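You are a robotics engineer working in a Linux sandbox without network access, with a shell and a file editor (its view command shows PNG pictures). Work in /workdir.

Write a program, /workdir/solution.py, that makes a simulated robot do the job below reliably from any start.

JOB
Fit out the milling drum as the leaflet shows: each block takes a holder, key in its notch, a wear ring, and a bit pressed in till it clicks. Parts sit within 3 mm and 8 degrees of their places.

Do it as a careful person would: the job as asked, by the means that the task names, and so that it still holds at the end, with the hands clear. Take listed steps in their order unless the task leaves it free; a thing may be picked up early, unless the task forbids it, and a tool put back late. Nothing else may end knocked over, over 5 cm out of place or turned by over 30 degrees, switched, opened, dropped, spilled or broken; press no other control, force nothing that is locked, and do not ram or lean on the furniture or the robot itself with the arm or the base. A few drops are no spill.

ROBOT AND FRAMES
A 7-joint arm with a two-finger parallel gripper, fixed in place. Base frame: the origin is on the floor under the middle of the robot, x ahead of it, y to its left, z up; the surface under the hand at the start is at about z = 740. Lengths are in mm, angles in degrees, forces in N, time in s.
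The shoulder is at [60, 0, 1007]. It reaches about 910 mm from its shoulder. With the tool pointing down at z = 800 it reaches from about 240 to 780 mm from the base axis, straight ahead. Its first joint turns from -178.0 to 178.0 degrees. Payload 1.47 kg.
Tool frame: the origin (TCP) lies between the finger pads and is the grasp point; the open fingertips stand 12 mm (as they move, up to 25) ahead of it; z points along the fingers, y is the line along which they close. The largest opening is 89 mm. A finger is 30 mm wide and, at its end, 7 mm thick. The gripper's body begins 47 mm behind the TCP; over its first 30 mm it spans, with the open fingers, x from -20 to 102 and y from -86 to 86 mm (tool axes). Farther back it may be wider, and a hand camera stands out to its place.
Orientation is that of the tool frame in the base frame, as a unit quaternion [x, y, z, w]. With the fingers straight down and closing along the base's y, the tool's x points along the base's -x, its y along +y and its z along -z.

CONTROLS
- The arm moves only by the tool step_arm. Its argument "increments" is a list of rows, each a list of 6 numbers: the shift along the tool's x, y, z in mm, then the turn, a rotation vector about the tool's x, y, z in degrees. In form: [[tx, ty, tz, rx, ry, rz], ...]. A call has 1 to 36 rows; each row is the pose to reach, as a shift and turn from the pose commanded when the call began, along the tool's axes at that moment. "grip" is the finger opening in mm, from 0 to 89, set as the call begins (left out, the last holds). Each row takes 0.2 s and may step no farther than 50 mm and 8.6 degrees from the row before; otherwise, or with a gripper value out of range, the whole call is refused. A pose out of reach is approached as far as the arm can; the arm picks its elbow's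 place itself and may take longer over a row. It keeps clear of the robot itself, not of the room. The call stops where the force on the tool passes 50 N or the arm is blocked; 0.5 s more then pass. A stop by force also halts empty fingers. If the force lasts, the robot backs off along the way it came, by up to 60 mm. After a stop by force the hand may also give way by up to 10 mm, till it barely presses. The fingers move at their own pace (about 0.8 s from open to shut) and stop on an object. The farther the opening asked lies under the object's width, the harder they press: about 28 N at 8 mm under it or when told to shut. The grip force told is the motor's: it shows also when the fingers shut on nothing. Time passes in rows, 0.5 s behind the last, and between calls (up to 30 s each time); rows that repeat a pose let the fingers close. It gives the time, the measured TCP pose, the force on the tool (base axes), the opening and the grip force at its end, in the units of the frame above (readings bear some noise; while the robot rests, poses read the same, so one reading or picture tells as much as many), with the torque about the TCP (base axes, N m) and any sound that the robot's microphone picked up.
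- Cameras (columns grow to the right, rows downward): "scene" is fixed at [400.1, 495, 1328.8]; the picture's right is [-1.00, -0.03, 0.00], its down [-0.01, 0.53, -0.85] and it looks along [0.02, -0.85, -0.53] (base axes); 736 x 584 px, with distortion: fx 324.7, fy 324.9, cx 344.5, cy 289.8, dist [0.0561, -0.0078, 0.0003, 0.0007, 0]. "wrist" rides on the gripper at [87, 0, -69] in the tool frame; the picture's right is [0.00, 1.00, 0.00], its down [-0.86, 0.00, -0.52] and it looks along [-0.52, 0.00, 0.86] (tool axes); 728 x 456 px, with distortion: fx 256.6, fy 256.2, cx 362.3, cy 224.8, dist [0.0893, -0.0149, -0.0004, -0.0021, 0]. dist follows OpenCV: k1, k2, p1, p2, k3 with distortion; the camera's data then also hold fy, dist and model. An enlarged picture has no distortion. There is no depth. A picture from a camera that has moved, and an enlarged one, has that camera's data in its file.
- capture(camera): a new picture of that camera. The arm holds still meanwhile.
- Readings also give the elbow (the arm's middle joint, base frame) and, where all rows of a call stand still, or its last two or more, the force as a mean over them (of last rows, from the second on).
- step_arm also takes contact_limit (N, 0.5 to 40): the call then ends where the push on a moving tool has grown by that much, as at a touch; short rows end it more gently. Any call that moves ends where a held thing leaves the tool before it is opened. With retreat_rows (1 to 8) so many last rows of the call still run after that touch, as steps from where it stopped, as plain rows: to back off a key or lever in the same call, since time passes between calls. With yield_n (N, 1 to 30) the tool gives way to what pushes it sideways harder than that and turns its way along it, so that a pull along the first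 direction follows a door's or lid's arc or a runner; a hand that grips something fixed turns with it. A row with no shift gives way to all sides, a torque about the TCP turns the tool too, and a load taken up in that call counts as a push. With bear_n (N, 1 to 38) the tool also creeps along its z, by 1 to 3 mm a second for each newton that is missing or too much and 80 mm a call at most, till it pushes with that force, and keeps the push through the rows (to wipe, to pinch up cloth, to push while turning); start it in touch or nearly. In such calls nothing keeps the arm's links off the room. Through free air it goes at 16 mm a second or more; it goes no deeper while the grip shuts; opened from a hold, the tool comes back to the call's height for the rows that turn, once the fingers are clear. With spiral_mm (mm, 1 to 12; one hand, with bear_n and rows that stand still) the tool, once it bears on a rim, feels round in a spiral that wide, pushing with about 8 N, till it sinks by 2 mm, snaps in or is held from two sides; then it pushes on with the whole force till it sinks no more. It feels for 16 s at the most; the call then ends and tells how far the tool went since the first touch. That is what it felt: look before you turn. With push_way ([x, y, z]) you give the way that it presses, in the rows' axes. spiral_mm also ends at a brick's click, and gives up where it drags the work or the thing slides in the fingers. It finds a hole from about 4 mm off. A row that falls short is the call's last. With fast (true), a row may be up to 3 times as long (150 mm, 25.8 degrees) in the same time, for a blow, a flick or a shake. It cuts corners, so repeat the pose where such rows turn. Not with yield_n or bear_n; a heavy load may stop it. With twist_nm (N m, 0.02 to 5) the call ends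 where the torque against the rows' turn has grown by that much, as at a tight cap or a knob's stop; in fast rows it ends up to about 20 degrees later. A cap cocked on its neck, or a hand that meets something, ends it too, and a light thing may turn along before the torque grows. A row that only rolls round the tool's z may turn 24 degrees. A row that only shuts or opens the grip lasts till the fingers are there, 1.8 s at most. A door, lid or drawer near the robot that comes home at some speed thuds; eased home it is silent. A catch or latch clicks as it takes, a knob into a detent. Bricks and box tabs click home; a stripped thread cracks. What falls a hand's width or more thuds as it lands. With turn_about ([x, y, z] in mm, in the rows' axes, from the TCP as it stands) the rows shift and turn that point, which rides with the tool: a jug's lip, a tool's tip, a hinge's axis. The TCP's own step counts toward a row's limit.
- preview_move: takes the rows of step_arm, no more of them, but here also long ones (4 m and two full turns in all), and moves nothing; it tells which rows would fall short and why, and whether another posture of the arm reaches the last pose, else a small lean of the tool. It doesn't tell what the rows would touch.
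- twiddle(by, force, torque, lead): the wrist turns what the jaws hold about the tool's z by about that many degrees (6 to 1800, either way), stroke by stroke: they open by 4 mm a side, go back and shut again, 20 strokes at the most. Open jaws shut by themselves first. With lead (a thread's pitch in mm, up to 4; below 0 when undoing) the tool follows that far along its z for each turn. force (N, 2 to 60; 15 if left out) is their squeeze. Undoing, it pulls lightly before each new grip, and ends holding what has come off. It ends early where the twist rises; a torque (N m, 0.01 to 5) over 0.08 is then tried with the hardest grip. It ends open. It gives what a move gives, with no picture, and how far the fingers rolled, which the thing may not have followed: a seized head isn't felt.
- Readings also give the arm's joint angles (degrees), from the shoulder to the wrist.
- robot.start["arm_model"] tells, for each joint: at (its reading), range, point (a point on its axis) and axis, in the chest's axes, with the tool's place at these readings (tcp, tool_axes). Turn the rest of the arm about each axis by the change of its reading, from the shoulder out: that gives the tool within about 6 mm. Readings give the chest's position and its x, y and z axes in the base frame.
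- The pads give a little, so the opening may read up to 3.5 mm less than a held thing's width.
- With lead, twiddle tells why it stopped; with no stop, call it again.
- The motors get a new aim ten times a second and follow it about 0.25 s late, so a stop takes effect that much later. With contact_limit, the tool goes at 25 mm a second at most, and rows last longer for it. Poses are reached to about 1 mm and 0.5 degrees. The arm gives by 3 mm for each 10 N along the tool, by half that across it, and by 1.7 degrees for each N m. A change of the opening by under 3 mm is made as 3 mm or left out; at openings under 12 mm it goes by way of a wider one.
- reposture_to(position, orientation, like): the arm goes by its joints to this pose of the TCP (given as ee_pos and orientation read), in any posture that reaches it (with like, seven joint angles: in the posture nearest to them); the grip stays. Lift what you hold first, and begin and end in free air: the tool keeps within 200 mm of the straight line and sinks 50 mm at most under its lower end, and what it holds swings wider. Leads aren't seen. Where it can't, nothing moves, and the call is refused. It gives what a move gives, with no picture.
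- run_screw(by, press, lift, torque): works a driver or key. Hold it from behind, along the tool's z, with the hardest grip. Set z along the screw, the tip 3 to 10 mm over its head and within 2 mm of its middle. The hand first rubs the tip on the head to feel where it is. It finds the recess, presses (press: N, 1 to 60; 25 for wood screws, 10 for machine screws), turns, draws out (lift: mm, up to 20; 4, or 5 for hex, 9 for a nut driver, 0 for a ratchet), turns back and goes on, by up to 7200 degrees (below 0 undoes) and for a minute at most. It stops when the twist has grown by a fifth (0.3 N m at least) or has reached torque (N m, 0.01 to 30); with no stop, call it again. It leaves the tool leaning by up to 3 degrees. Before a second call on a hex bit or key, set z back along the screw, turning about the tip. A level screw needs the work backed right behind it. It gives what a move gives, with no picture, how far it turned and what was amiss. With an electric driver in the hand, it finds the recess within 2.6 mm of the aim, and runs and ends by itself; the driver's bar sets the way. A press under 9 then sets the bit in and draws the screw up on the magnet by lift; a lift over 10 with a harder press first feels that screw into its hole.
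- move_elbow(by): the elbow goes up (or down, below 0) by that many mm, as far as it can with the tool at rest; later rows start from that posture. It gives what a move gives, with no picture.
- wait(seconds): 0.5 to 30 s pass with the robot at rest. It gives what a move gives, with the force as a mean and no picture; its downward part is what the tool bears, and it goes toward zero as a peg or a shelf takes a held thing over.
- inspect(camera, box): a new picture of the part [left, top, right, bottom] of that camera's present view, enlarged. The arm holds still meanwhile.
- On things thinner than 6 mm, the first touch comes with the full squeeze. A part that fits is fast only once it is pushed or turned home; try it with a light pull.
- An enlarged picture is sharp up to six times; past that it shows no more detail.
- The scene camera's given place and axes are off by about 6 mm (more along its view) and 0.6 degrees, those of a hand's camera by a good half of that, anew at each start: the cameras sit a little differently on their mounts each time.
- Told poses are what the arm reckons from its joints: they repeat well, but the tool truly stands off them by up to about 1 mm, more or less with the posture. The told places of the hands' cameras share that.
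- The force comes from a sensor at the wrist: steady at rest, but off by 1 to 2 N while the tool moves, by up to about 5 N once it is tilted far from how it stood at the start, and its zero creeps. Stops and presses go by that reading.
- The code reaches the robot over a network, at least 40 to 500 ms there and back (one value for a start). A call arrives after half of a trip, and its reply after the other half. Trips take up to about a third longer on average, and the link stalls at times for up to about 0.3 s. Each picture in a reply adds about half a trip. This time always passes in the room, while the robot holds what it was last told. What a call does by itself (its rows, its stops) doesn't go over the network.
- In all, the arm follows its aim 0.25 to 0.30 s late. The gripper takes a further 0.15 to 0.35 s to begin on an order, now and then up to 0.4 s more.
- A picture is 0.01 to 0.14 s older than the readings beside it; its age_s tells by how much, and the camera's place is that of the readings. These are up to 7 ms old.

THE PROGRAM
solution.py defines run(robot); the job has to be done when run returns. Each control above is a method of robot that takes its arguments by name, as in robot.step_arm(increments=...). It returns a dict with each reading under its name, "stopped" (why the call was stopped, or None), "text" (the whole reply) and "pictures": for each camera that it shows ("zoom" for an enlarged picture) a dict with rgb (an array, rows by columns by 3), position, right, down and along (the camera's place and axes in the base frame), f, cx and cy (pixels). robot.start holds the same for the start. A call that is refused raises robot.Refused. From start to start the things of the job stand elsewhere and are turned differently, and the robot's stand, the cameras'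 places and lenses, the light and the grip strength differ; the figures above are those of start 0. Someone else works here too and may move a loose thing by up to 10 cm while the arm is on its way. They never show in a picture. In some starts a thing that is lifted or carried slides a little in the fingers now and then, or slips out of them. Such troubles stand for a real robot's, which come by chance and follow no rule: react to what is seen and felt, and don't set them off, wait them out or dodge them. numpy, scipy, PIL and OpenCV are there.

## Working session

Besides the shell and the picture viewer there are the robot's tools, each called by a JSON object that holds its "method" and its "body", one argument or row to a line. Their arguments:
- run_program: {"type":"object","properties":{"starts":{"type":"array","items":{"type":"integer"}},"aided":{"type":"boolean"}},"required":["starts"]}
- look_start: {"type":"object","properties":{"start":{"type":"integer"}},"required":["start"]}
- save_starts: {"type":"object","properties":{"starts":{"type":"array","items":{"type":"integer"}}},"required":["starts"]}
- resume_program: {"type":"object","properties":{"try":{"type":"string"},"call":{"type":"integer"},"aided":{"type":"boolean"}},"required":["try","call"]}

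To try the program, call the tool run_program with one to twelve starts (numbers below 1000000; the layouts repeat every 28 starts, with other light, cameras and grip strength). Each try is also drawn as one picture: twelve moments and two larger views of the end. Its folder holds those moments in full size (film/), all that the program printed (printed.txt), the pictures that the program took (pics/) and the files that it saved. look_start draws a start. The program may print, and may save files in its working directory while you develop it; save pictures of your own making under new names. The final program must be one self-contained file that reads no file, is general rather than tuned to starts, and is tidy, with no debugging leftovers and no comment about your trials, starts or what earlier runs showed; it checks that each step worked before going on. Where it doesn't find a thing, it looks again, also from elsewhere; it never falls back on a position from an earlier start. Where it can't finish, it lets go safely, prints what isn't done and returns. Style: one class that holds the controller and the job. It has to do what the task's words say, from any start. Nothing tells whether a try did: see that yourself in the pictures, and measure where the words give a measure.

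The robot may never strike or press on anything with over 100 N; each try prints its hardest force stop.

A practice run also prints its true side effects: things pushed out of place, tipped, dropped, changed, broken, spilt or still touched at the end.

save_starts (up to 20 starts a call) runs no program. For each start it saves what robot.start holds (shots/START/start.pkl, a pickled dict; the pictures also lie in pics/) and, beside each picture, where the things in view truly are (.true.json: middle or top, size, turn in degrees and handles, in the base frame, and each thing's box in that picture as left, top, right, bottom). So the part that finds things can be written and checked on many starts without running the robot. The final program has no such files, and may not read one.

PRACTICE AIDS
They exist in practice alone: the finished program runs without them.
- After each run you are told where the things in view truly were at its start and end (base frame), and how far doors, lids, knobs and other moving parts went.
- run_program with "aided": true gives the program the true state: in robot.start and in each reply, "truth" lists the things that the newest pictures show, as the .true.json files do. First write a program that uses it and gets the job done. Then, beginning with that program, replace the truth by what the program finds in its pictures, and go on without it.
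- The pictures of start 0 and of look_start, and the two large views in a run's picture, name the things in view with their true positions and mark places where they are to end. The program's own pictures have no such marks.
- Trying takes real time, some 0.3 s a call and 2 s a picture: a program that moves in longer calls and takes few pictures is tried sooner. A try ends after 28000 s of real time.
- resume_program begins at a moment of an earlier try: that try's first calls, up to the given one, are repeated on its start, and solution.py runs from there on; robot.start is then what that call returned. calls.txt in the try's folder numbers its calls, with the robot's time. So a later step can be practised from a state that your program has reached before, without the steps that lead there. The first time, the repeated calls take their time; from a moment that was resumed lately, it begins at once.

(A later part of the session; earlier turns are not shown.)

```bash
cd /workdir/dev; cat p5_find.py
```

```text
    # ------------------------------------------------------------ finding the loose things

    @staticmethod
    def outline(kind, eye, keyed=False):
        """A thing's edges in its own frame, as far as it doesn't hide them from this place."""
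        edges = [EDGES[kind]] + [KEY_EDGES] * keyed
        for piece in PROFILES.get(kind, ()):
            for (r0, z0), (r1, z1) in zip(piece, piece[1:]):
                side = (r0 + (r1 - r0) * (eye[2] - z0) / (z1 - z0)) / (np.hypot(*eye[:2]) + 1e-6)
                if z1 - z0 > 4 and abs(side) < 0.97 and kind != 'ring':
                    edges += [line(r0 * out + Z * z0, r1 * out + Z * z1, int((z1 - z0) / 4) + 1)
                              for out in level(heading(eye) + np.degrees(np.arccos(side)) * np.array([1, -1]))]
        edges = np.vstack(edges)
        rays = edges[:, :3] - eye
        return edges[first_hit(eye, unit(rays), SHAPES[kind] + SHAPES['key'] * keyed, 0.25)
                     > np.linalg.norm(rays, axis=1)]

    def model(self, kind, near, *ignored, keyed=False):
        """The function that gives the visible edges of such a thing, if it lies about there."""
        others = [s for s in self.obstacles(*ignored)
                  if np.linalg.norm(s.middle - near) < s.radius + 200]

        def edges(T, view):
            found = moved(T, self.outline(kind, apply(inverse(T), view.camera[:3, 3]), keyed))
            return found[self.in_sight(view, found[:, :3], view.hand + others, 1.0)]
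        return edges

    def settled(self, kind, T):
        """The pose, raised as far as needed for the thing not to sink into the bench."""
        lowest = min(apply(T, s.corners)[:, 2].min() for s in SHAPES[kind])
        return pose(Z * max(0, self.bench - lowest)) @ T

    def add(self, kind, T, mark=0.0):
        thing = SimpleNamespace(kind=kind, pose=self.settled(kind, T), mark=mark, keyed=False,
                                examined=False, block=None, home=False, clicked=False)
        self.things.append(thing)
        return thing

    def forget(self, *things):
        self.things = [t for t in self.things if not any(t is other for other in things)]

    def loose(self, *kinds):
        return [t for t in self.things if t.kind in kinds and t.block is None]

    def missing(self, kind, least=0.0):
        """How many parts of this kind aren't known, or not borne out by this share of edges."""
        return len(BLOCKS) - len([t for t in self.things if t.kind == kind and t.mark >= least])

    def grid(self, pitch, heights):
        """Points over the bench, as an array by height, x and y of the drum's frame."""
        z, x, y = np.meshgrid(heights, np.arange(BENCH_X[0] - 50, BENCH_X[1], pitch),
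                              np.arange(*BENCH_Y, pitch), indexing='ij')
        return apply(self.drum, np.stack([x, y, z], -1)).astype(np.float32)

    def rays(self, view, step=4):
        """The directions of every so many pixels of an enlarged picture."""
        rows, columns = np.indices(view.rgb.shape[:2])[:, step // 2::step, step // 2::step] - 0.5
        lens = view.lens
        return unit(np.stack([columns - lens['cx'], rows - lens['cy'], 0 * rows + lens['f']], -1)
                    @ view.camera[:3, :3].T)

    def depth(self, view, solids):
        """For each pixel, the distance of the nearest of these solids, with their rims widened."""
        ways = self.rays(view)
        far = first_hit(view.camera[:3, 3], ways.reshape(-1, 3), solids).reshape(ways.shape[:2])
        far = ndimage.minimum_filter(np.minimum(far, 5000), 2).astype(np.float32)
        return cv2.resize(far, view.rgb.shape[1::-1], interpolation=cv2.INTER_NEAREST)

    def on_bench(self, view):
        """Which pixels look at the bench top."""
        ways, eye = self.rays(view), view.camera[:3, 3]
        spots = eye + ways * ((self.bench - eye[2]) / np.minimum(ways[..., 2:], -1e-3))
        x, y, _ = np.moveaxis(apply(inverse(self.drum), spots), -1, 0)
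        inside = (x > BENCH_X[0] + 4) & (x < BENCH_X[1]) & (y > BENCH_Y[0]) & (y < BENCH_Y[1])
        return cv2.resize(inside.astype(np.uint8), view.rgb.shape[1::-1],
                          interpolation=cv2.INTER_NEAREST) > 0

    def tones(self, view):
        """How much brighter and how much bluer than the bench's wood each pixel is (logarithms)."""
        tone = np.log(cv2.GaussianBlur(view.rgb.astype(np.float32), (0, 0), 1.0) + 6)
        bare = self.on_bench(view) & (self.depth(view, view.hand + self.obstacles()) > 4000)
        warm = bare & (tone[..., 0] - tone[..., 2] > 0.4)
        if warm.mean() > 0.1 or self.wood is None:
            self.wood = np.median(tone[warm if warm.any() else bare], axis=0)
        tone -= self.wood
        return tone[..., 1], tone[..., 2] - tone[..., 0]

    def edge_layer(self, views, plane):
        """The pictures' edges laid onto a plane's grid and averaged, as doubled-angle vectors."""
        total, count = np.zeros(plane.shape[:2], np.complex64), np.zeros(plane.shape[:2])
        for view in views:
            lab = self.sample(view, cv2.GaussianBlur(view.lab, (0, 0), 0.7), plane)
            slope = np.gradient(lab, axis=0) + 1j * np.gradient(lab, axis=1)
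            doubled = (slope ** 2).sum(-1)
            doubled *= 1 / (np.abs(doubled) + 4)
            hidden = self.sample(view, self.depth(view, view.hand + self.obstacles()), plane)
            seen = np.isfinite(doubled) & (
                hidden > np.linalg.norm(plane - view.camera[:3, 3], axis=-1) - 5)
            total[seen] += doubled[seen]
            count += seen
        return total / (count + 0.3) * (count > 1)

    @staticmethod
    def match_edges(layer, edges, pitch=2.0):
        """How well these flat edges match the layer, for each place of their origin."""
        half = int(np.abs(edges[:, :2]).max() / pitch) + 3
        kernel = np.zeros((2 * half + 1,) * 2, np.complex64)
        np.add.at(kernel, tuple((edges[:, :2] / pitch).round().astype(int).T + half),
                  -(edges[:, 3] + 1j * edges[:, 4]) ** 2 / len(edges))
        return sum(cv2.filter2D(part(layer).astype(np.float32), -1, part(kernel).copy(),
                                borderType=cv2.BORDER_CONSTANT) for part in (np.real, np.imag))

    def nearest_views(self, views, spot, count=4):
        """The pictures that show this spot best."""
        def cost(view):
            at = self.pixels(view.camera, view.lens, spot[None])[0]
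            outside = (at < 10).any() or (at > np.array(view.rgb.shape[1::-1]) - 10).any()
            hidden = not self.in_sight(view, spot[None] + 8 * Z, view.hand + placed(self.drum, DRUM))
            return np.linalg.norm(view.camera[:3, 3] - spot) + 1e4 * (outside or hidden)
        return [view for view in sorted(views, key=cost)[:count] if cost(view) < 1e4]

    def find_leaflet(self, views):
        plane = self.grid(5, [2])[0]
        layers = []
        for view in views:
            bright, blue = self.tones(view)
            layers.append(self.sample(view, soft(bright, 0.05, 0.1) * soft(blue, 0.3, 0.1), plane))
        white = (np.nansum(layers, 0) / np.maximum(np.isfinite(layers).sum(0), 1)).astype(np.float32)
        local = np.stack([*np.mgrid[-260:261:5, -260:261:5], np.zeros((105, 105))], -1)
        best = 0.15, None
        for yaw in range(-40, 41, 2):
            x, y, _ = np.moveaxis(apply(spin(Z, -yaw), local), -1, 0)
            band = (np.abs(x) < 25) & (np.abs(y) < 250)
            template = band * np.where((x > 0) & (np.abs(y) < 210), 1, -1) / (band.sum() * 0.42)
            match = cv2.filter2D(white, -1, template.astype(np.float32), borderType=cv2.BORDER_CONSTANT)
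            at = np.unravel_index(match.argmax(), match.shape)
            if match[at] > best[0]:
                best = match[at], frame(plane[at] - 2 * Z, Z, self.drum[:3, :3] @ level(yaw))
        if best[1] is not None:
            self.add('leaflet', self.fit(best[1], self.model('leaflet', best[1][:3, 3]), views,
                                         (10, 7, 4, 3), [0, 0, 1e3, 1e5, 1e5, 0]))

    def find_stand(self, kind, views):
        height = STANDS[kind][1]
        plane = self.grid(2, [height])[0]
        layer = self.edge_layer(views, plane)
        matches = np.array([self.match_edges(layer, moved(spin(Z, yaw), EDGES[kind]))
                            for yaw in range(0, 90, 2)])
        turn, *at = np.unravel_index(matches.argmax(), matches.shape)
        T = frame(plane[tuple(at)] - Z * height, Z, self.drum[:3, :3] @ level(2 * turn))
        model, views = self.model(kind, T[:3, 3]), self.nearest_views(views, plane[tuple(at)])
        T = self.fit(T, model, views, (4, 3, 2), [0, 0, 1, 1e4, 1e4, 0])
        if self.agreement(T, model, views) > 0.4:
            self.add(kind, T)

    def find_rings(self, views):
        """Finds rings on the bench, on each other, on the stands and on the drum's shell."""
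        rims = np.vstack([circle(r, 0, 3 * int(r)) for r, _ in RIMS['ring']])
        patch = np.moveaxis(np.mgrid[-60:61:2, -200:201:2, 10:11][..., 0], 0, -1)
        planes = [*self.grid(2, (10, 20, 46, 50, 30))] + [apply(self.drum @ T, patch) for T in SHELL]
        for plane in planes:
            if self.missing('ring', GOOD) <= 0:
                break
            up = unit(np.cross(plane[1, 0] - plane[0, 0], plane[0, 1] - plane[0, 0]))
            match = self.match_edges(self.edge_layer(views, plane), rims)
            peaks = np.argwhere((match == ndimage.maximum_filter(match, 11)) & (match > 0.14))
            for at in sorted(map(tuple, peaks), key=lambda at: -match[at])[:8]:
                if self.missing('ring', GOOD) > 0:
                    self.try_part('ring', [frame(plane[at] - 10 * up, up, X)], views)

    def suspect_rings(self):
        """Takes a missing ring to be what props up a lying part, till a close look tells."""
        for thing in self.loose('bit', 'holder'):
            x, y, z = self.middle(thing)
            propped = 2.5 < z - self.bench - PROFILES[thing.kind][1][0][0] < 14
            rim = EDGES['ring'][:, :3] * 0.7 + (x, y, self.bench)
            if self.missing('ring') and propped and gap(rim, self.obstacles(thing)).min() > 0:
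                self.add('ring', pose((x, y, self.bench)))

    def evidence(self, views, points):
        """For each point, how the pictures speak for a holder, a bit's head or steel there (to 1)."""
        pro, con, count = np.zeros((3, *points.shape[:-1], 3), np.float32)
        known = self.obstacles()
        for view in views:
            bright, blue = self.tones(view)
            far = self.depth(view, view.hand + known)
            grey, paint = soft(blue, 0.3, 0.1), soft(blue, 1.05, 0.15)
            dark = soft(bright, -0.85, -0.15)
            like = np.dstack([np.maximum(dark, grey * soft(bright, 0.1, -0.1)) * (1 - paint), paint,
                              np.maximum(dark, grey) * (1 - paint)])
            plain = (far > 4000) & self.on_bench(view)
            telling = np.dstack([np.maximum(plain, 0.3 * dark),
                                 np.maximum(far > 4000, soft(bright, -0.1, 0.15)), plain])
            like, telling, far = (self.sample(view, image.astype(np.float32), points, 0.0)
                                  for image in (like, like * telling, far))
            seen = (far > np.linalg.norm(points - view.camera[:3, 3], axis=-1))[..., None]
            pro += seen * telling
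            con += seen * (1 - like)
            count += seen
        return (pro * (count > 1) - 1.5 * con) / (pro + con + 0.5)

    def find_bodies(self, views):
        """Finds holders and bits where the pictures agree on dark or on blue matter."""
        pitch = 5.0
        points = self.grid(pitch, np.arange(2, 175, pitch))
        score = self.evidence(views, points)
        to_cell = pose(-points[0, 0, 0] @ self.drum[:3, :3]) @ frame(0 * Z, Z, X)
        to_cell[:3, :3] = self.drum[:3, :3].T
        for kind, channel in (('bit', 1), ('holder', 0)):
            blob = ndimage.uniform_filter(score[..., channel], 6 if kind == 'holder' else 5)
            for _ in range(10):
                at = np.unravel_index(blob.argmax(), blob.shape)
                if self.missing(kind, GOOD) <= 0 or blob[at] < 0.05:
                    break
                thing = self.try_part(kind, self.guesses(kind, points[at], score, to_cell, pitch), views)
                blob[np.linalg.norm(points - points[at], axis=-1) < 24] = -1
                if thing:
                    taken = gap(points, placed(thing.pose, SHAPES[kind]))
                    blob[taken < 14] = -1
                    score[taken < 1] = -1

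    def guesses(self, kind, spot, score, to_cell, pitch):
        """The poses about this spot in which such a part best fills the space that speaks for it."""
        if kind == 'holder':
            probes = [(barrel((18, 39), (18, 56), (18, 73))[::3], 0, 1.0),
                      (barrel((10, 4), (10, 18))[::4], 0, 0.6)]
            centre = 56
        else:
            probes = [(barrel((15, 47), (14, 62), (7, 78))[::3], 1, 1.0),
                      (barrel((6, 4), (6, 18), (6, 32))[::4], 2, 0.6)]
            centre = 59
        shifts = box(*[np.arange(-10, 11, 5)] * 2, np.arange(-20, 21, 5))
        found = []
        for way in ALL_WAYS:
            T = frame(spot - centre * way, way, (0.3, 0.7, 0.1))
            marks = -0.05 * np.maximum(0, self.bench - 3 - apply(T, SURFACE[kind])[:, 2].min()
                                       - shifts[:, 2])
            for probe, channel, weight in probes:
                cells = (apply(to_cell, apply(T, probe) + shifts[:, None]) / pitch).reshape(-1, 3)
                marks += weight * ndimage.map_coordinates(
                    score[..., channel], cells.T[[2, 0, 1]], order=1, mode='nearest'
                ).reshape(len(shifts), -1).mean(1)
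            found.append((marks.max(), pose(shifts[marks.argmax()]) @ T))
        starts = []
        for _, T in sorted(found, key=lambda entry: -entry[0]):
            if len(starts) < 7 and all(angle(T[:3, 2], S[:3, 2]) > 22 for S in starts):
                starts.append(T)
        upright = [T for _, T in (found[0], found[-1])]
        return starts + upright

    def second_thoughts(self, kind, T, model, views):
        """The best fit of a part in about this place, be it shifted or turned any way."""
        if kind == 'ring':
            leans = [0 * Z, *18 * level(np.arange(0, 360, 60)), *40 * level(np.arange(0, 360, 45))]
            starts = [T @ pose(Z * z, lean) for z in (-5, 0, 5) for lean in leans]
        else:
            guesses = [*product((T[:3, 2], -T[:3, 2], Z, -Z), 8 * np.array([0 * Z, X, Y, Z, -X, -Y, -Z])),
                       *product(ALL_WAYS, [-3 * Z])]
            starts = [frame(apply(T, Z * MIDDLE[kind]) + shift - MIDDLE[kind] * way, way, (0.3, 0.7, 0.1))
                      for way, shift in guesses]
        return self.best_fit(starts, model, views, (6, 4, 4, 3, 2, 2), [0, 0, 0, 0, 0, 1])

    def try_part(self, kind, starts, views):
        """Fits such a part from these poses, and keeps it if the pictures bear it out."""
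        spot = apply(starts[0], Z * MIDDLE[kind])
        views = self.nearest_views(views, spot)
        if len(views) < 2:
            return None
        model = self.model(kind, spot)
        if kind == 'ring':
            T, mark = self.best_fit(starts, model, views, (3, 2.5, 2), [0, 0, 0.2, 1, 1, 1])
        else:
            T, mark = self.best_fit(starts, model, views, (8, 6, 5, 4, 3, 2, 2), [0, 0, 0, 0, 0, 1])
        if 0.22 < mark < GOOD:
            T, mark = self.second_thoughts(kind, T, model, views)
        spot, inside = apply(T, Z * MIDDLE[kind]), apply(T, SURFACE[kind] * (0.6, 0.6, 1))
        clash = np.minimum(gap(inside, self.obstacles()), inside[:, 2] - self.bench).min()
        known = any(np.linalg.norm(self.middle(t) - spot) < 20 for t in self.things if t.kind == kind)
        refuted = any(np.linalg.norm(other - spot) < 20 for other in self.refuted[kind])
        shown = np.mean([len(model(T, view)) for view in views]) > 22
        self.note('try', kind, mark, clash)
        if mark > (GOOD if refuted or kind == 'ring' else SURE) and clash > -5 and shown and not known:
            return self.add(kind, T, mark)
        return None

    def find_key(self, thing, views, rolls=np.arange(0, 360, 3)):
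        """Turns a holder's frame to where its key shows; returns by how much that place leads."""
        poses = thing.pose @ spin(Z, rolls)
        others = self.obstacles(thing)
        marks = np.zeros(len(rolls))
        for view in views:
            edges, owner = [], []
            for k, T in enumerate(poses):
                eye = apply(inverse(T), view.camera[:3, 3])
                rays = KEY_EDGES[:, :3] - eye
                shown = first_hit(eye, unit(rays), SHAPES['holder'] + SHAPES['key'],
                                  0.25) > np.linalg.norm(rays, axis=1)
                edges.append(moved(T, KEY_EDGES[shown]))
                owner += [k] * shown.sum()
            edges = np.vstack(edges)
            shown = self.in_sight(view, edges[:, :3], view.hand + others, 1.0)
            if shown.any():
                e = self.seek(view, edges[shown], 1.6)
                np.add.at(marks, np.array(owner)[shown][e.inside],
                          e.clear * np.exp(-0.5 * (e.shift / 0.8) ** 2) - 0.3)
        best = marks.argmax()
        thing.pose = poses[best]
        return marks[best] - marks[np.abs(wrap(rolls - rolls[best])) > 35].max(initial=0)

    def note(self, *a):
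        pass

    def find_things(self, views):
        """Adds those things to the known ones that are missing and that the pictures show."""
        if not self.loose('leaflet'):
            self.find_leaflet(views)
        for kind in STANDS:
            if not self.loose(kind):
                self.find_stand(kind, views)
        if self.missing('holder', GOOD) > 0 or self.missing('bit', GOOD) > 0:
            self.find_bodies(views)
        self.find_rings(views)
        for kind in PARTS:
            surplus = max(0, -self.missing(kind))
            self.forget(*sorted(self.loose(kind), key=lambda t: t.mark)[:surplus])
```

```bash
cd /workdir/dev; cat p6_plan.py
```

```text
    # ------------------------------------------------------------ planning

    def seat(self, kind, block):
        return self.drum @ BLOCKS[block] @ pose(Z * SEAT[kind])

    def rate(self, tools, openings, ways, solids, depth=55.0):
        """What it costs to bring the hand to each of these poses from `depth` mm along its way;
        infinite where the arm can't get there or the hand has no room."""
        shape = tools.shape[:-2]
        ways = np.broadcast_to(ways, shape + (3,)).reshape(-1, 3)
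        openings = np.broadcast_to(openings, shape).ravel().round()
        tools = tools.reshape(-1, 4, 4)
        corners = np.vstack([c for c, _ in hand_pieces(openings.max())])
        live = np.flatnonzero((tools[:, 2, 2] < -0.2)
                              & (apply(tools, corners)[..., 2].min(1) > self.bench - 3))
        costs = np.full(len(tools), np.inf)
        if len(live):
            joints, strain = self.postures(tools[live])
            costs[live] = strain + self.postures(pose(depth * ways[live]) @ tools[live], joints)[1]
            elbow, wrist = np.moveaxis(self.forward(joints)[1][:, [3, 5], None], 1, 0)
            forearm = wrist + np.linspace(0, 1, 8)[:, None] * (elbow - wrist)
            room = gap(forearm, solids, 70).min(1)
            costs[live] += np.where(room < 52, np.inf, (70 - room) / 4)
        for opening in np.unique(openings):
            points = self.hand_points(opening)
            body = points[:, 2] < -35
            for back in (0, 0.2 * depth, 0.55 * depth, depth):
                live = np.flatnonzero(np.isfinite(costs) & (openings == opening))
                if len(live):
                    world = apply(pose(back * ways[live]) @ tools[live], points)
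                    room = gap(world, solids, 16)
                    fingers = room[:, ~body].min(1)
                    rest = np.minimum(room, world[..., 2] - self.bench)[:, body].min(1)
                    blocked = (fingers < 0.5) | (rest < 2) | (world[..., 2].min(1) < self.bench + 0.9)
                    room = np.maximum(0, np.minimum(fingers, rest - 6))
                    costs[live] += np.where(blocked, np.inf, 0.8 / (1 + room / 2) ** 1.5
                                            + 0.7 * np.maximum(0, 6.5 - rest))
        for failed in self.mishaps:
            costs += 3 * ((np.linalg.norm(tools[:, :3, 3] - failed[:3, 3], axis=1) < 15)
                          & (angle(tools[:, :3, 2], failed[:3, 2]) < 20)
                          & (np.abs(tools[:, :3, 1] @ failed[:3, 1]) > 0.93))
        return costs.reshape(shape)

    def rate_grips(self, tools, widths, solids):
        """What it costs to bring the opened hand to each of these poses, by either way."""
        upward, backward = ways_out(tools)
        openings = np.broadcast_to(widths, tools.shape[:-2]) + 8
        costs = self.rate(tools, openings, upward, solids)
        other = np.isinf(costs) & (angle(upward, backward) > 10)
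        if other.any():
            costs[other] = 1 + self.rate(tools[other], openings[other], backward[other], solids)
        return costs

    def way_out(self, tool, width, solids):
        """The better way for the opened hand to come to this pose or to leave it."""
        ways = ways_out(tool)
        return ways[np.argmin(self.rate(np.array([tool, tool]), width + 8, ways, solids) + (0, 1))]

    def lying_on(self, thing, ignored=()):
        """The loose parts that weigh this one down."""
        body = apply(thing.pose, np.vstack([SURFACE[thing.kind], EDGES[thing.kind][:, :3]]))
        above = body + np.multiply.outer([8, 16, 28], Z)[:, None]
        return [t for t in self.loose('holder', 'bit', thing.kind)
                if not any(t is other for other in (thing, *ignored))
                and gap(above, placed(t.pose, SHAPES[t.kind])).min() < -3]

    def picks(self, thing, at=None, ignored=(), under=()):
        """The grips on a part, with what it costs to take it by each where it lies."""
        T = thing.pose if at is None else at
        first_roll = heading(T[2, :3]) if abs(T[2, 2]) < 0.9 else 0
        for between in (0, 5, 10):
            poses, widths, costs = grips(thing.kind, first_roll + between)
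            if at is None and self.lying_on(thing, (*ignored, *under)):
                return poses, widths, costs + np.inf
            tools = T @ poses
            costs = costs + self.rate_grips(tools, widths, self.obstacles(thing, *ignored))
            if costs.min() < np.inf:
                break
        return poses, widths, costs + 1.5 * np.abs(tools[..., 2, 1])

    def fittings(self, thing, block, poses, widths):
        """For each of these grips, the cheapest pose of the part in its seat, and its cost."""
        seat = self.seat(thing.kind, block)
        seats = seat @ spin(Z, [0] if thing.kind == 'holder' else np.arange(0, 360, 15))
        short = overhang(thing.kind, poses)
        tools = pose(np.outer(short, seat[:3, 2]))[:, None] @ seats @ poses[:, None]
        costs = self.rate(tools, widths[:, None] + 8, seat[:3, 2], self.obstacles(thing))
        return seats[costs.argmin(1)], costs.min(1) + np.where(short < RETAINED, short / 6, np.inf)

    def direct_plan(self, thing, block, picks):
        """The cheapest way to take a part and fit it with one grip."""
        poses, widths, costs = picks
        if thing.kind == 'holder':
            chosen = np.isfinite(costs)
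        else:
            chosen = np.isfinite(costs) & (np.arange(costs.shape[1]) == costs.argmin(1)[:, None])
        if not chosen.any():
            return NO_PLAN
        seats, more = self.fittings(thing, block, poses[chosen], widths[chosen])
        best = np.argmin(costs[chosen] + more)
        return SimpleNamespace(cost=(costs[chosen] + more)[best], grip=poses[chosen][best],
                               width=widths[chosen][best], goal=seats[best], thing=thing, act='fit')

    def free_spots(self, thing, count=5):
        """Open places on the bench within easy reach, with a cost for each."""
        spots = self.grid(20, [0])[0].reshape(-1, 3).astype(float)
        edge = apply(inverse(self.drum), spots)[:, 0] - BENCH_X[0]
        room = np.min([gap(spots + Z * z, self.obstacles(thing), 120) for z in (5, 35)], 0)
        distance = np.linalg.norm((spots - self.shoulder)[:, :2], axis=1)
        costs = ((120 - room) / 25 + np.maximum(0, 150 - edge) / 40 + np.abs(distance - 450) / 120
                 + np.linalg.norm(spots - thing.pose[:3, 3], axis=1) / 400)
        costs[(edge < 70) | (room < 45)] = np.inf
        found = []
        while len(found) < count and np.isfinite(costs.min()):
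            found.append((spots[costs.argmin()], costs.min()))
            costs[np.linalg.norm(spots - found[-1][0], axis=1) < 90] = np.inf
        return found

    def rests(self, thing, spot, grip):
        """The poses in which a part held by this grip can be put down there, with their costs."""
        bearings = heading(spot - self.shoulder) + np.arange(0, 360, 30)
        found = [(pose(spot, Z * bearing), 6.0 * (thing.kind == 'bit')) for bearing in bearings]
        if thing.kind != 'ring':
            up = -grip[:3, 2] * (1, 1, 0)
            for bearing in bearings[3:10]:
                T = frame(spot, level(bearing), Z) @ spin(Z, -heading(up)) @ pose(-Z * MIDDLE[thing.kind])
                lowest = apply(T, np.vstack([SURFACE[thing.kind]] + [KEY] * thing.keyed))[:, 2].min()
                found.append((pose(Z * (self.bench - lowest)) @ T, 3.0 * (thing.kind == 'holder')
                              + angle(level(bearing), self.shoulder - spot) / 90))
        return found

    def regrip_plan(self, thing, block, picks):
        """The cheapest way to put a part down in the open, so that it can be fitted from there."""
        poses, widths, costs = picks
        rolls = costs.argmin(1)
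        styles = [k for k in np.argsort(costs.min(1))[:14] if np.isfinite(costs[k].min())]
        options = [SimpleNamespace(cost=costs[k, rolls[k]] + spot_cost + rest_cost, goal=T, thing=thing, act='shift',
                                   grip=poses[k, rolls[k]], width=widths[k, rolls[k]])
                   for spot, spot_cost in self.free_spots(thing) for k in styles
                   for T, rest_cost in self.rests(thing, spot, poses[k, rolls[k]])]
        if options:
            tools = np.array([o.goal @ o.grip for o in options])
            more = self.rate_grips(tools, [o.width for o in options], self.obstacles(thing))
            for option, cost in zip(options, more):
                option.cost += cost
        best = []
        for option in sorted(options, key=lambda o: o.cost):
            if len(best) < 4 and np.isfinite(option.cost) and all(
                    np.abs(o.goal - option.goal)[:3, 2:].max() > 0.1 for o in best):
                best.append(option)
        for option in best if block is not None else ():
            option.cost += min(15, self.direct_plan(thing, block, self.picks(thing, option.goal)).cost)
        return min(best, key=lambda o: o.cost, default=NO_PLAN)

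    def put_down_plan(self):
        """The cheapest way to be rid of the held part, as it now sits in the fingers."""
        thing = self.held
        thing.pose = self.tool @ thing.in_hand
        grip = inverse(thing.in_hand)[None, None]
        return self.regrip_plan(thing, None, (grip, np.full((1, 1), self.opening), np.zeros((1, 1))))

    def hooks(self, ring):
        """The poses in which a corner of the shut fingers dips 6 mm into a ring's hole."""
        turns = np.array([spin(level(bearing), tilt) @ spin(Z, roll) @ spin(Y, 180) for tilt, bearing, roll
                          in product((18, 28, 40), range(0, 360, 30), range(0, 360, 30))])
        tips = apply(turns, skin(box((-15.5, 15.5), (-7.5, 7.5), fingertip(0) - np.array([12, 0])), 1.5))
        lowest = tips[..., 2].min(1, keepdims=True)
        dipped = np.where((tips[..., 2] < lowest + 6)[..., None], tips[..., :2], np.nan)
        centre = (np.nanmin(dipped, 1) + np.nanmax(dipped, 1)) / 2
        fits = np.nanmax(np.linalg.norm(dipped - centre[:, None], axis=2), 1) < 12.5
        return (pose(self.middle(ring) - Z - np.c_[centre, lowest]) @ turns)[fits]

    def pushes(self, thing):
        """The ways to shove a ring or a lying part: poses of the shut fingers, the directions to
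        push in, and for each pose a cost for how unsure the outcome is."""
        T = thing.pose
        if self.lying_on(thing) or (abs(T[2, 2]) < 0.8) == (thing.kind == 'ring'):
            return []
        if thing.kind == 'ring':
            return [(self.hooks(thing), level(np.arange(0, 360, 20)), 0)]
        radius, shank = PROFILES[thing.kind][0][-1]
        length, axis = PROFILES[thing.kind][-1][-1][1], unit(T[:3, 2] * (1, 1, 0))
        side, own = np.cross(Z, axis), placed(T, SHAPES[thing.kind] + SHAPES['key'] * thing.keyed)
        fingers = np.vstack([skin(c, 6) for c, _ in hand_pieces(0)[:8:4]])
        leans = np.arange(-36, 37, 12)
        aside, roll, *lean = np.array(list(product((-6, 0, 6), range(0, 360, 30), leans, leans))).T
        local = (pose(np.outer(aside, Y), np.c_[lean[0], lean[1], 0 * roll]) @ spin(Z, roll)
                 @ pose(-Z * fingertip(0)))
        backs, out = np.arange(10, 70, 4), (T[:3, 3] - self.shoulder) * (1, 1, 0)
        down = unit(out) * np.clip((np.linalg.norm(out) - 650) / 200, 0, 1) - Z
        found = []
        for along, up, way, cost in (
                (0, -6, axis, 0), (shank, radius + 2.5, axis, 1), (50, -10, side, 2), (50, -10, -side, 2),
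                (length, -8, -axis, 6 * (thing.kind == 'bit'))):
            spot = apply(T, Z * along) + Z * up
            tools = frame(spot, down, way) @ local
            tools = pose(np.outer(spot[2] - apply(tools, fingers)[..., 2].min(1), Z)) @ tools
            fine = self.room(pose(-14 * way) @ tools, self.hand_points(0, 3), self.obstacles(thing), 5) > -2
            if fine.any():
                path = pose(-np.outer(backs, way))[:, None] @ tools[fine]
                clear = gap(apply(path, fingers), own, 5).min(-1) > 4
                starts = path[clear.argmax(0), np.arange(fine.sum())]
                bite = gap(apply(pose(15 * way) @ starts, fingers), own, 5).min(-1) < -3
                found.append((starts, level(heading(way) + np.array([-1, 0, 1]) * (15 if along == 50 else 5)),
                              np.where(bite, 0, np.inf) + (cost + np.abs(aside) / 10 + 1.5 * (roll % 90 > 0))[fine]))
        return found

    def tightness(self, spot, solids):
        """How hemmed in or out of the way this spot is for the hand."""
        reach = np.linalg.norm((spot - self.shoulder)[:2])
        return ((90 - gap(spot + np.outer((0, 40, 80), Z), solids, 90)).mean() / 12
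                + max(0, reach - 700, 300 - reach) / 30)

    def shove_plan(self, thing):
        """The cheapest way to shove a part out of a tight spot."""
        T, solids = thing.pose, self.obstacles(thing)
        body = apply(T, np.vstack([SURFACE[thing.kind], EDGES[thing.kind][:, :3]]))
        lengths, hand, options = np.arange(0, 101, 20), self.hand_points(0, 2), []
        for tools, ways, unsure in self.pushes(thing):
            first = (self.rate(tools, 0, Z, solids if thing.kind == 'ring' else self.obstacles())
                     + angle(tools[:, :3, 2], -Z) / 30 + unsure)
            few = [k for k in np.argsort(first)[:150] if first[k] < np.inf]
            for way in ways if few else ():
                path = pose(np.outer(lengths + 5, way))[:, None] @ tools[few]
                least = np.minimum.accumulate(self.room(path, hand, solids, 10))
                costs = first[few] + np.where(least > 1, (10 - least) / 5, np.inf)
                for length, ends, cost in zip(lengths[1:], path[1:], costs[1:]):
                    room = gap(body + np.linspace(0, length, 12)[:, None, None] * way, solids, 10).min(1)
                    spot = self.middle(thing) + way * length
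                    edge = apply(inverse(self.drum), spot)[0] - BENCH_X[0]
                    if room.min() < min(room[0], 0) - 2 or edge < 45 + 25 * np.min(unsure):
                        break
                    top = np.argsort(cost)[:12]
                    cost = cost[top] + self.rate(ends[top], 0, Z, solids) / 2
                    options.append(SimpleNamespace(
                        cost=cost.min() + length / 45 + self.tightness(spot, solids), thing=thing, act='shove',
                        way=way, length=length, grip=inverse(T) @ tools[few][top[cost.argmin()]]))
        best, at_present = NO_PLAN, self.tightness(self.middle(thing), solids)
        for option in sorted(options, key=lambda o: o.cost)[:40]:
            if option.cost < best.cost:
                shift = option.way * option.length
                easier = self.tightness(self.middle(thing) + shift, solids) < at_present - 0.3
                option.cost += min(12 if easier else np.inf, self.picks(thing, pose(shift) @ T)[2].min())
                best = min(best, option, key=lambda o: o.cost)
        return best

    def clearing_plan(self, thing, *waiting):
        """A plan that takes a loose part away from one that it keeps the fingers from."""
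        def distance(other):
            return gap(apply(thing.pose, SURFACE[thing.kind]),
                       placed(other.pose, SHAPES[other.kind]), 90).min()

        near = sorted((t for t in self.loose(*PARTS) if distance(t) < 80
                       and not any(t is other for other in (thing, *waiting))), key=distance)
        blocking = self.lying_on(thing, waiting) or [
            t for t in near if np.isfinite(self.picks(thing, ignored=[t])[2]).any()] or near
        for other in blocking:
            plan = self.regrip_plan(other, None, self.picks(other, under=(thing, *waiting)))
            if plan.cost == np.inf:
                plan = self.shove_plan(other)
            if plan.cost == np.inf and len(waiting) < 2:
                plan = self.clearing_plan(other, thing, *waiting)
            if plan.cost < np.inf:
                return plan
        return NO_PLAN

    def choose(self, kind, block):
        """The next thing to do so that this block gets a part of this kind."""
        parts = sorted(self.loose(kind), key=lambda t: (
            not t.examined, np.linalg.norm(t.pose[:3, 3] - self.seat(kind, block)[:3, 3])))
        picks, plans = [], []
        for thing in parts:
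            picks.append(self.picks(thing))
            plans.append(self.direct_plan(thing, block, picks[-1]))
            if plans[-1].cost < 2.5 + thing.examined:
                return plans[-1]
        if cheapest(plans).cost > 7:
            plans += [self.regrip_plan(thing, block, p) for thing, p in zip(parts, picks)]
        if cheapest(plans).cost == np.inf:
            plans = [planner(thing) for planner in (self.shove_plan, self.clearing_plan) for thing in parts]
        if cheapest(plans).cost == np.inf:
            raise Lost(f'found no way to take a {kind}', parts[0])
        return cheapest(plans)
```

```bash
cd /workdir/dev; cat p7_hand.py
```

```text
    # ------------------------------------------------------------ looking at one part

    @staticmethod
    def middle(thing):
        return apply(thing.pose, Z * MIDDLE[thing.kind])

    def refit(self, thing, views, reaches=(4, 3, 2, 1.5, 1), stiffness=0.0):
        """Refines a part's pose in these pictures; returns how well they bear it out."""
        model = self.model(thing.kind, self.middle(thing), thing, keyed=thing.keyed)
        T = self.fit(thing.pose, model, views, reaches, stiffness + np.r_[np.zeros(5), not thing.keyed])
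        mark = self.agreement(T, model, views)
        self.note('refit', thing.kind, mark, inverse(thing.pose) @ T)
        if mark > SURE:
            thing.pose = self.settled(thing.kind, T)
        return mark

    def examine(self, thing):
        """Looks closely at a loose part for its exact pose, and for a holder's key."""
        views = self.close_look(self.middle(thing), 3 if thing.kind == 'holder' else 2)
        thing.keyed = False
        if self.refit(thing, views) < GOOD:
            model = self.model(thing.kind, self.middle(thing), thing)
            T, mark = self.second_thoughts(thing.kind, thing.pose, model, views)
            self.note('second thoughts', mark, inverse(thing.pose) @ T)
            if mark < SURE or sum(self.agreement(T, model, [view]) > FAINT for view in views) < 2:
                self.refuted[thing.kind].append(self.middle(thing))
                raise Lost(f"the {thing.kind} isn't where it was", thing)
            thing.pose = self.settled(thing.kind, T)
        if thing.kind == 'holder':
            for _ in range(3):
                self.find_key(thing, views)
                guess = thing.pose[:3, 0]
                views += self.close_look(self.middle(thing), 1, facing=guess + 0.5 * Z)
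                if self.refit(thing, views[-1:], (1,), 1e3) < FAINT:
                    raise Lost("the holder isn't where it was", thing)
                lead = self.find_key(thing, views)
                self.note('key', lead, angle(guess, thing.pose[:3, 0]))
                if lead > 5 and angle(guess, thing.pose[:3, 0]) < 45:
                    break
            else:
                raise Lost("couldn't make out the holder's key", thing)
            thing.keyed = True
            self.refit(thing, views, (2, 1.5, 1, 1))
        thing.examined, thing.mark = True, 1.0

    def look_in_hand(self, view):
        """Measures how the part sits in the fingers; returns how far it has slid or turned."""
        thing = self.held
        T = self.tool @ thing.in_hand
        closing = self.tool[:3, :3] @ (0.01, 1, 0)
        start = frame(apply(T, Z * MIDDLE[thing.kind]), T[:3, 2], np.cross(closing, T[:3, 2]))
        inner = inverse(start) @ T
        whole = self.model(thing.kind, start[:3, 3], thing, keyed=thing.keyed)

        def model(F, view):
            return whole(F @ inner, view)

        reaches, stiffness = (3, 2, 1.5, 1, 0.7, 0.7), [0.1, 0.3, 0.1, 3, 0.05, 0.3]
        F, mark = self.best_fit(start @ pose(np.outer((0, -5, 5), Z)), model, [view], reaches, stiffness)
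        for pitches in (np.arange(-30, 31, 10), np.outer(np.arange(40, 131, 10), (1, -1)).ravel()):
            if mark < GOOD + 0.05:
                starts = [pose(self.tool[:3, :3] @ (x, 0, z)) @ start @ spin(Y, pitch)
                          for x, z, pitch in product((-12, -6, 0, 6, 12), (-6, 0, 6, 12, 18), pitches)]
                F, mark = max((F, mark), self.best_fit(starts, model, [view], (4,) + reaches, stiffness),
                              key=lambda found: found[1])
        slide = inverse(start) @ F
        self.note('in hand', mark, slide)
        self.show(view, model(F, view))
        if mark < SURE + 0.08:
            raise Trouble(f"couldn't make out the {thing.kind} in the fingers")
        thing.in_hand = inverse(self.tool) @ F @ inner
        return max(np.linalg.norm(slide[:3, 3]), np.linalg.norm(turn_of(slide)))

    def look_at_seat(self, view, block):
        """The shift by which the place for the held part lies off its reckoned place."""
        held, face = self.held, self.drum @ BLOCKS[block]
        hiding = placed(self.tool @ held.in_hand, SHAPES[held.kind] + SHAPES['key'] * held.keyed) + [
            s for t in self.things if t.block not in (None, block) for s in placed(t.pose, SHAPES[t.kind])]
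        below = [(self.model(t.kind, face[:3, 3], t), inverse(face) @ t.pose)
                 for t in self.things if t.block == block]

        def model(F, view):
            edges = np.vstack([whole(F @ inner, view) for whole, inner in below]
                              or [self.drum_edges(F @ inverse(BLOCKS[block]), view)])
            edges = edges[np.linalg.norm(edges[:, :3] - F[:3, 3], axis=1) < 70]
            return edges[self.in_sight(view, edges[:, :3], hiding, -0.5)]

        F = self.fit(face, model, [view], (3, 2, 1.5, 1, 0.7), [0.5, 0.5, 3, 300, 300, 300])
        mark = self.agreement(F, model, [view])
        self.note('seat', mark, inverse(face) @ F, len(model(F, view)))
        self.show(view, model(F, view))
        if below and mark < SURE + 0.03 and len(model(F, view)) > 35 and not self.setbacks[held.kind][block]:
            self.sound_up_to = None
            raise Trouble("the block doesn't look as it should")
        return F @ inverse(face) if mark > SURE else np.eye(4)

    def show(self, *a):
        pass

    # ------------------------------------------------------------ taking and putting down

    def spare_opening(self, tool, way, width, solids):
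        """The widest opening round a part of this width that the things beside it allow."""
        path = pose(np.outer([0, 12, 30], way)) @ tool
        for opening in (width + 24, width + 18, width + 13):
            points = self.hand_points(opening)
            if min(gap(apply(path, points), solids).min() - 3,
                   apply(tool, points)[:, 2].min() - self.bench - 1) > 0:
                return opening
        return width + 8

    def approach(self, plan, way):
        """Takes the hand to 55 mm short of the plan's grip, and returns that grip's present pose."""
        thing = plan.thing
        goal = thing.pose @ plan.grip
        self.travel(pose(55 * way) @ goal, then=goal)
        view = self.photograph(apply(thing.pose, SURFACE[thing.kind] * (1.6, 1.6, 1)))
        in_view = len(self.model(thing.kind, self.middle(thing), thing)(thing.pose, view)) > 25
        if in_view and self.refit(thing, [view], (3, 2, 1.5, 1), np.r_[2, 2, 2, 3, 3, 3]) < FAINT:
            self.mishaps.append(goal)
            raise Lost(f"the {thing.kind} isn't where it was", thing)
        return thing.pose @ plan.grip

    def take(self, plan):
        """Grips a part and lifts it a little."""
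        thing = plan.thing
        goal = thing.pose @ plan.grip
        way = self.way_out(goal, plan.width, self.obstacles(thing))
        opening = self.spare_opening(goal, way, plan.width, self.obstacles(thing))
        self.set_grip(opening)
        goal = self.approach(plan, way)
        self.follow([pose(40 * way) @ goal, goal], 5, contact_limit=4)
        self.note('down', inverse(goal) @ self.tool, self.reply['stopped'])
        arrived, thing.examined = self.offset(goal) < 2.5, False
        if arrived:
            self.set_grip(0)
            self.note('grip', self.opening, plan.width, self.reply['force'])
        if not arrived or not (-1.6 if thing.keyed else -4) < self.opening - plan.width < 1.5:
            self.mishaps.append(goal)
            self.set_grip(opening)
            self.follow([pose(55 * way) @ goal], 8)
            raise Trouble(f"the fingers didn't get a true hold of the {thing.kind}")
        thing.in_hand = inverse(self.tool) @ thing.pose
        thing.in_hand[1, 3] += (inverse(plan.grip) - thing.in_hand)[1] @ (0, 0, MIDDLE[thing.kind], 1)
        thing.width, self.held = self.opening, thing
        lift = self.lift()
        self.follow([pose(lift) @ self.tool], np.linalg.norm(lift) / 5.5)
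        self.note('lift', self.opening, self.reply['force'], self.reply['stopped'], lift.round())

    def lift(self):
        """The shift that frees the held part: along a bore, straight up, or aslant from under a
        ledge and away from the bench's edge."""
        T, solids = self.tool @ self.held.in_hand, self.obstacles()
        if T[2, 2] > 0.7 and gap(T[None, :3, 3], solids)[0] < -3:
            return 50 * T[:3, 2]
        ways = level(heading(self.drum[:3, 0]) + np.arange(0, 360, 45))
        shifts = np.vstack([30 * Z] + [ways * aside + Z * up for aside, up in (
            (12, 30), (30, 75), (60, 75), (30, 30), (55, 30), (90, 30))])
        path = pose(np.multiply.outer(np.linspace(0.2, 1, 5), shifts)) @ self.tool
        onward = pose(np.outer((20, 45), Z))[:, None] @ path[-1]
        room = self.room(np.concatenate([path, onward]), self.moving_points(), solids, 8)
        edge = apply(inverse(self.drum), self.middle(self.held) + shifts)[:, 0] - BENCH_X[0]
        costs = (np.minimum(self.postures(path[-1], self.joints)[1], 6) + np.linalg.norm(shifts, axis=1) / 60
                 + 2 * np.maximum(0, 2 - room[:5].min(0)) + np.maximum(0, 1 - room[5:].min(0)) / 2
                 + np.maximum(0, 100 - edge) / 20)
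        return shifts[costs.argmin()]

    def let_go(self, way):
        """Opens the fingers and draws the hand back."""
        thing, self.held = self.held, None
        thing.pose = self.tool @ thing.in_hand
        self.set_grip(self.spare_opening(self.tool, way, self.opening + 2, self.obstacles(thing)))
        self.follow([pose(way * 55) @ self.tool], 10)

    def view_of_held(self, *more):
        thing = self.held
        return self.photograph(np.vstack([apply(self.tool @ thing.in_hand, (
            SURFACE[thing.kind] * (1.3, 1.3, 1.15) - 8 * Z)), *more]))

    def lower(self, goal):
        """Lowers the held part till it rests on something, and leaves it there."""
        self.follow([goal], 2, contact_limit=3)
        self.note('lowered', inverse(goal) @ self.tool, self.reply['stopped'])
        self.let_go(self.way_out(self.tool, self.opening, self.obstacles()))

    def put_down(self, plan):
        """Puts the held part down on the bench."""
        thing = self.held
        for _ in range(3):
            self.travel(pose(Z * 30) @ plan.goal @ inverse(thing.in_hand), then=plan.goal @ plan.grip)
            if self.look_in_hand(self.view_of_held()) < 10:
                goal = plan.goal @ inverse(thing.in_hand)
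                self.follow([pose(Z * 12) @ goal], 10)
                return self.lower(pose(Z * -4) @ goal)
            self.follow([pose(Z * 40) @ self.tool], 10)
            plan = self.put_down_plan()
            if plan.cost == np.inf:
                break
        raise Trouble(f'the {thing.kind} turned in the fingers')

    def shove(self, plan):
        """Pushes a part over the bench with the shut fingers."""
        thing = plan.thing
        self.set_grip(0)
        goal = self.approach(plan, Z)
        self.follow([pose(Z * 35) @ goal, goal], 4, contact_limit=3)
        self.note('down', inverse(goal) @ self.tool, self.reply['stopped'])
        if self.offset(goal) < 2.5:
            self.follow([pose(plan.way * (plan.length + 5)) @ goal], 3, contact_limit=7)
            self.note('shoved', (self.tool - goal)[:3, 3].round(), self.reply['force'], self.reply['stopped'])
        gone = (self.tool - goal)[:3, 3] @ plan.way - 5
        if gone < 10:
            self.mishaps.append(goal)
        thing.pose, thing.examined = pose(plan.way * max(gone, 0)) @ thing.pose, False
        back = pose(plan.way * -2.5 * (gone > 0)) @ self.tool
        self.follow([back, pose(Z * 55) @ back], 8)

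    # ------------------------------------------------------------ fitting

    def held_at(self, seat, height, roll=0.0):
        """The tool pose that has the held part this far out of its seat."""
        return seat @ pose(Z * height, Z * roll) @ inverse(self.held.in_hand)

    def short_of(self, seat):
        """How far the held part still stands out of its seat."""
        return (inverse(seat) @ self.tool @ self.held.in_hand)[2, 3]

    def line_up(self, seat, block):
        """Brings the held part just before its seat; returns the seat as measured there."""
        thing, hover = self.held, TRAVEL[self.held.kind] + 16
        for _ in range(3):
            self.travel(self.held_at(seat, hover),
                        then=self.held_at(seat, overhang(thing.kind, inverse(thing.in_hand))))
            view = self.view_of_held(apply(seat, barrel((32, TRAVEL[thing.kind]))))
            slid = self.look_in_hand(view)
            if thing.keyed and abs(self.opening - thing.width) > 1.5:
                raise Trouble('the holder rolled in the fingers')
            if slid < 4.5:
                return self.look_at_seat(view, block) @ seat
            seats, costs = self.fittings(thing, block, inverse(thing.in_hand)[None],
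                                         np.array([self.opening]))
            if costs[0] == np.inf:
                break
            seat = seats[0]
        raise Trouble(f'the {thing.kind} slid too far in the fingers')

    def slide_in(self, seat):
        """Slides the held part into its seat by feel; returns whether it is safe to let go of."""
        kind = self.held.kind
        entry, end = TRAVEL[kind], overhang(kind, inverse(self.held.in_hand)) - 3
        self.follow([self.held_at(seat, entry + 7)], 5)
        met = self.follow([self.held_at(seat, end)], 1.5, contact_limit=7)
        self.note('in', inverse(seat) @ self.tool @ self.held.in_hand, self.reply['force'])
        if met and self.short_of(seat) > entry - 3.5:
            way = -seat[:3, 2] @ self.tool[:3, :3]
            self.read(self.robot.step_arm(increments=[[0.0] * 6], bear_n=8, spiral_mm=5,
                                          push_way=way.tolist()))
            self.note('spiral', inverse(seat) @ self.tool @ self.held.in_hand, self.reply['stopped'])
            seat = seat @ pose((inverse(seat) @ self.tool @ self.held.in_hand)[:3, 3] * (1, 1, 0))
            if self.short_of(seat) > entry - 3.5:
                return False
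        if kind == 'bit':
            met = self.follow([self.held_at(seat, end - 4)], 1.2, contact_limit=26, yield_n=2) or met
            self.note('push', inverse(seat) @ self.tool @ self.held.in_hand, end + 3, self.reply['force'], self.clicked())
            return bool(met or self.clicked()) and self.short_of(seat) < RETAINED + 2
        if self.short_of(seat) > 1.5:
            self.follow([self.held_at(seat, end)], 1.5, contact_limit=12, yield_n=2)
            self.note('on', inverse(seat) @ self.tool @ self.held.in_hand, self.reply['force'])
        rest = self.short_of(seat)
        if kind == 'holder' and 5 < rest < 16:
            # The key rests on the block's face: feel to both sides for the notch.
            for roll in np.outer(np.arange(3, 25, 3), (1, -1)).ravel():
                self.follow([self.held_at(seat, rest + 3, roll)], 2)
                self.follow([self.held_at(seat, end, roll)], 1.5, contact_limit=6)
                self.note('notch', roll, self.short_of(seat))
                if self.short_of(seat) < rest - 3:
                    self.follow([self.held_at(seat, end, roll)], 1.5, contact_limit=10, yield_n=2)
                    break
        return self.short_of(seat) < min(5, entry / 2)

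    def clicked(self):
        return any(word in ' '.join(self.sounds) for word in ('snap', 'click'))

    def fit_held(self, plan, block):
        """Puts the held part into its seat and lets go of it."""
        thing, axis = self.held, plan.goal[:3, 2]
        try:
            for _ in range(3):
                seat = self.line_up(plan.goal, block)
                self.sounds.clear()
                if self.slide_in(seat):
                    break
                self.follow([pose(axis * (TRAVEL[thing.kind] + 16 - self.short_of(seat))) @ self.tool], 5)
            else:
                raise Trouble(f"the {thing.kind} wouldn't go into its seat")
        except Lost:
            if np.linalg.norm((thing.pose - plan.goal)[:3, 3]) > 110:
                raise
            self.set_grip(50)
            self.follow([pose(axis * 55) @ self.tool], 10)
            thing.block, thing.home, self.sound_up_to = block, False, None
            return self.check_fitted([thing])
        self.let_go(axis)
        thing.block, thing.clicked = block, self.clicked()
        thing.home = thing.kind != 'bit' or (
            thing.clicked and overhang('bit', inverse(thing.in_hand)) < 0.8)
        view = self.photograph(apply(thing.pose, SURFACE[thing.kind] * (1.5, 1.5, 1)))
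        if self.refit(thing, [view], (3, 2, 1.5, 1), np.r_[1, 1, 2, 1, 1, 1]) < SURE:
            self.check_fitted([thing])
        elif thing.home:
            thing.pose = plan.goal

    def press(self, thing):
        """Pushes a bit home with the shut fingertips till it clicks, and sets its stack upright."""
        seat = self.seat('bit', thing.block)
        axis, tip = seat[:3, 2], apply(thing.pose, Z * 97)
        homeward = apply(seat, Z * 97) - tip
        # The tip sags towards the notch, so the fingertips' long side should run that way.
        rolls, leans = np.arange(0, 360, 30), np.array([0, -12, 12, -24, 24])[:, None]
        tools = (frame(tip, axis, seat[:3, 0]) @ spin(Z, rolls) @ spin(Y, 180 + leans)
                 @ pose(-Z * fingertip(0)))
        costs = (self.rate(pose(homeward) @ tools, 0, axis, self.obstacles(thing), 25 - homeward @ axis)
                 + np.abs(leans) / 8 + 2 * np.abs(level(rolls)[:, 1]))
        start = tools.reshape(-1, 4, 4)[costs.argmin()]
        goal = pose(homeward) @ start
        self.travel(pose(25 * axis) @ start, then=goal)
        self.set_grip(0)
        self.sounds.clear()
        for limit, depth in ((28, 7), (38, 13), (40, 15)):
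            path = pose(np.outer((-2.5, -2.5, -depth), axis)) @ np.array([start, goal, goal])
            self.follow(path, 1.5, contact_limit=limit)
            short = (self.tool - goal)[:3, 3] @ axis
            self.note('press', short, self.sounds, self.reply['force'], inverse(goal) @ self.tool, homeward @ seat[:3, :3])
            thing.clicked = thing.clicked or self.clicked()
            if thing.clicked or short < -4:
                break
            self.follow([pose(8 * axis) @ self.tool], 4)
        self.follow([pose(30 * axis) @ self.tool], 8)
        if thing.clicked:
            thing.pose, thing.home = seat, True
        else:
            self.mishaps.append(goal)
            self.check_fitted([thing])
```

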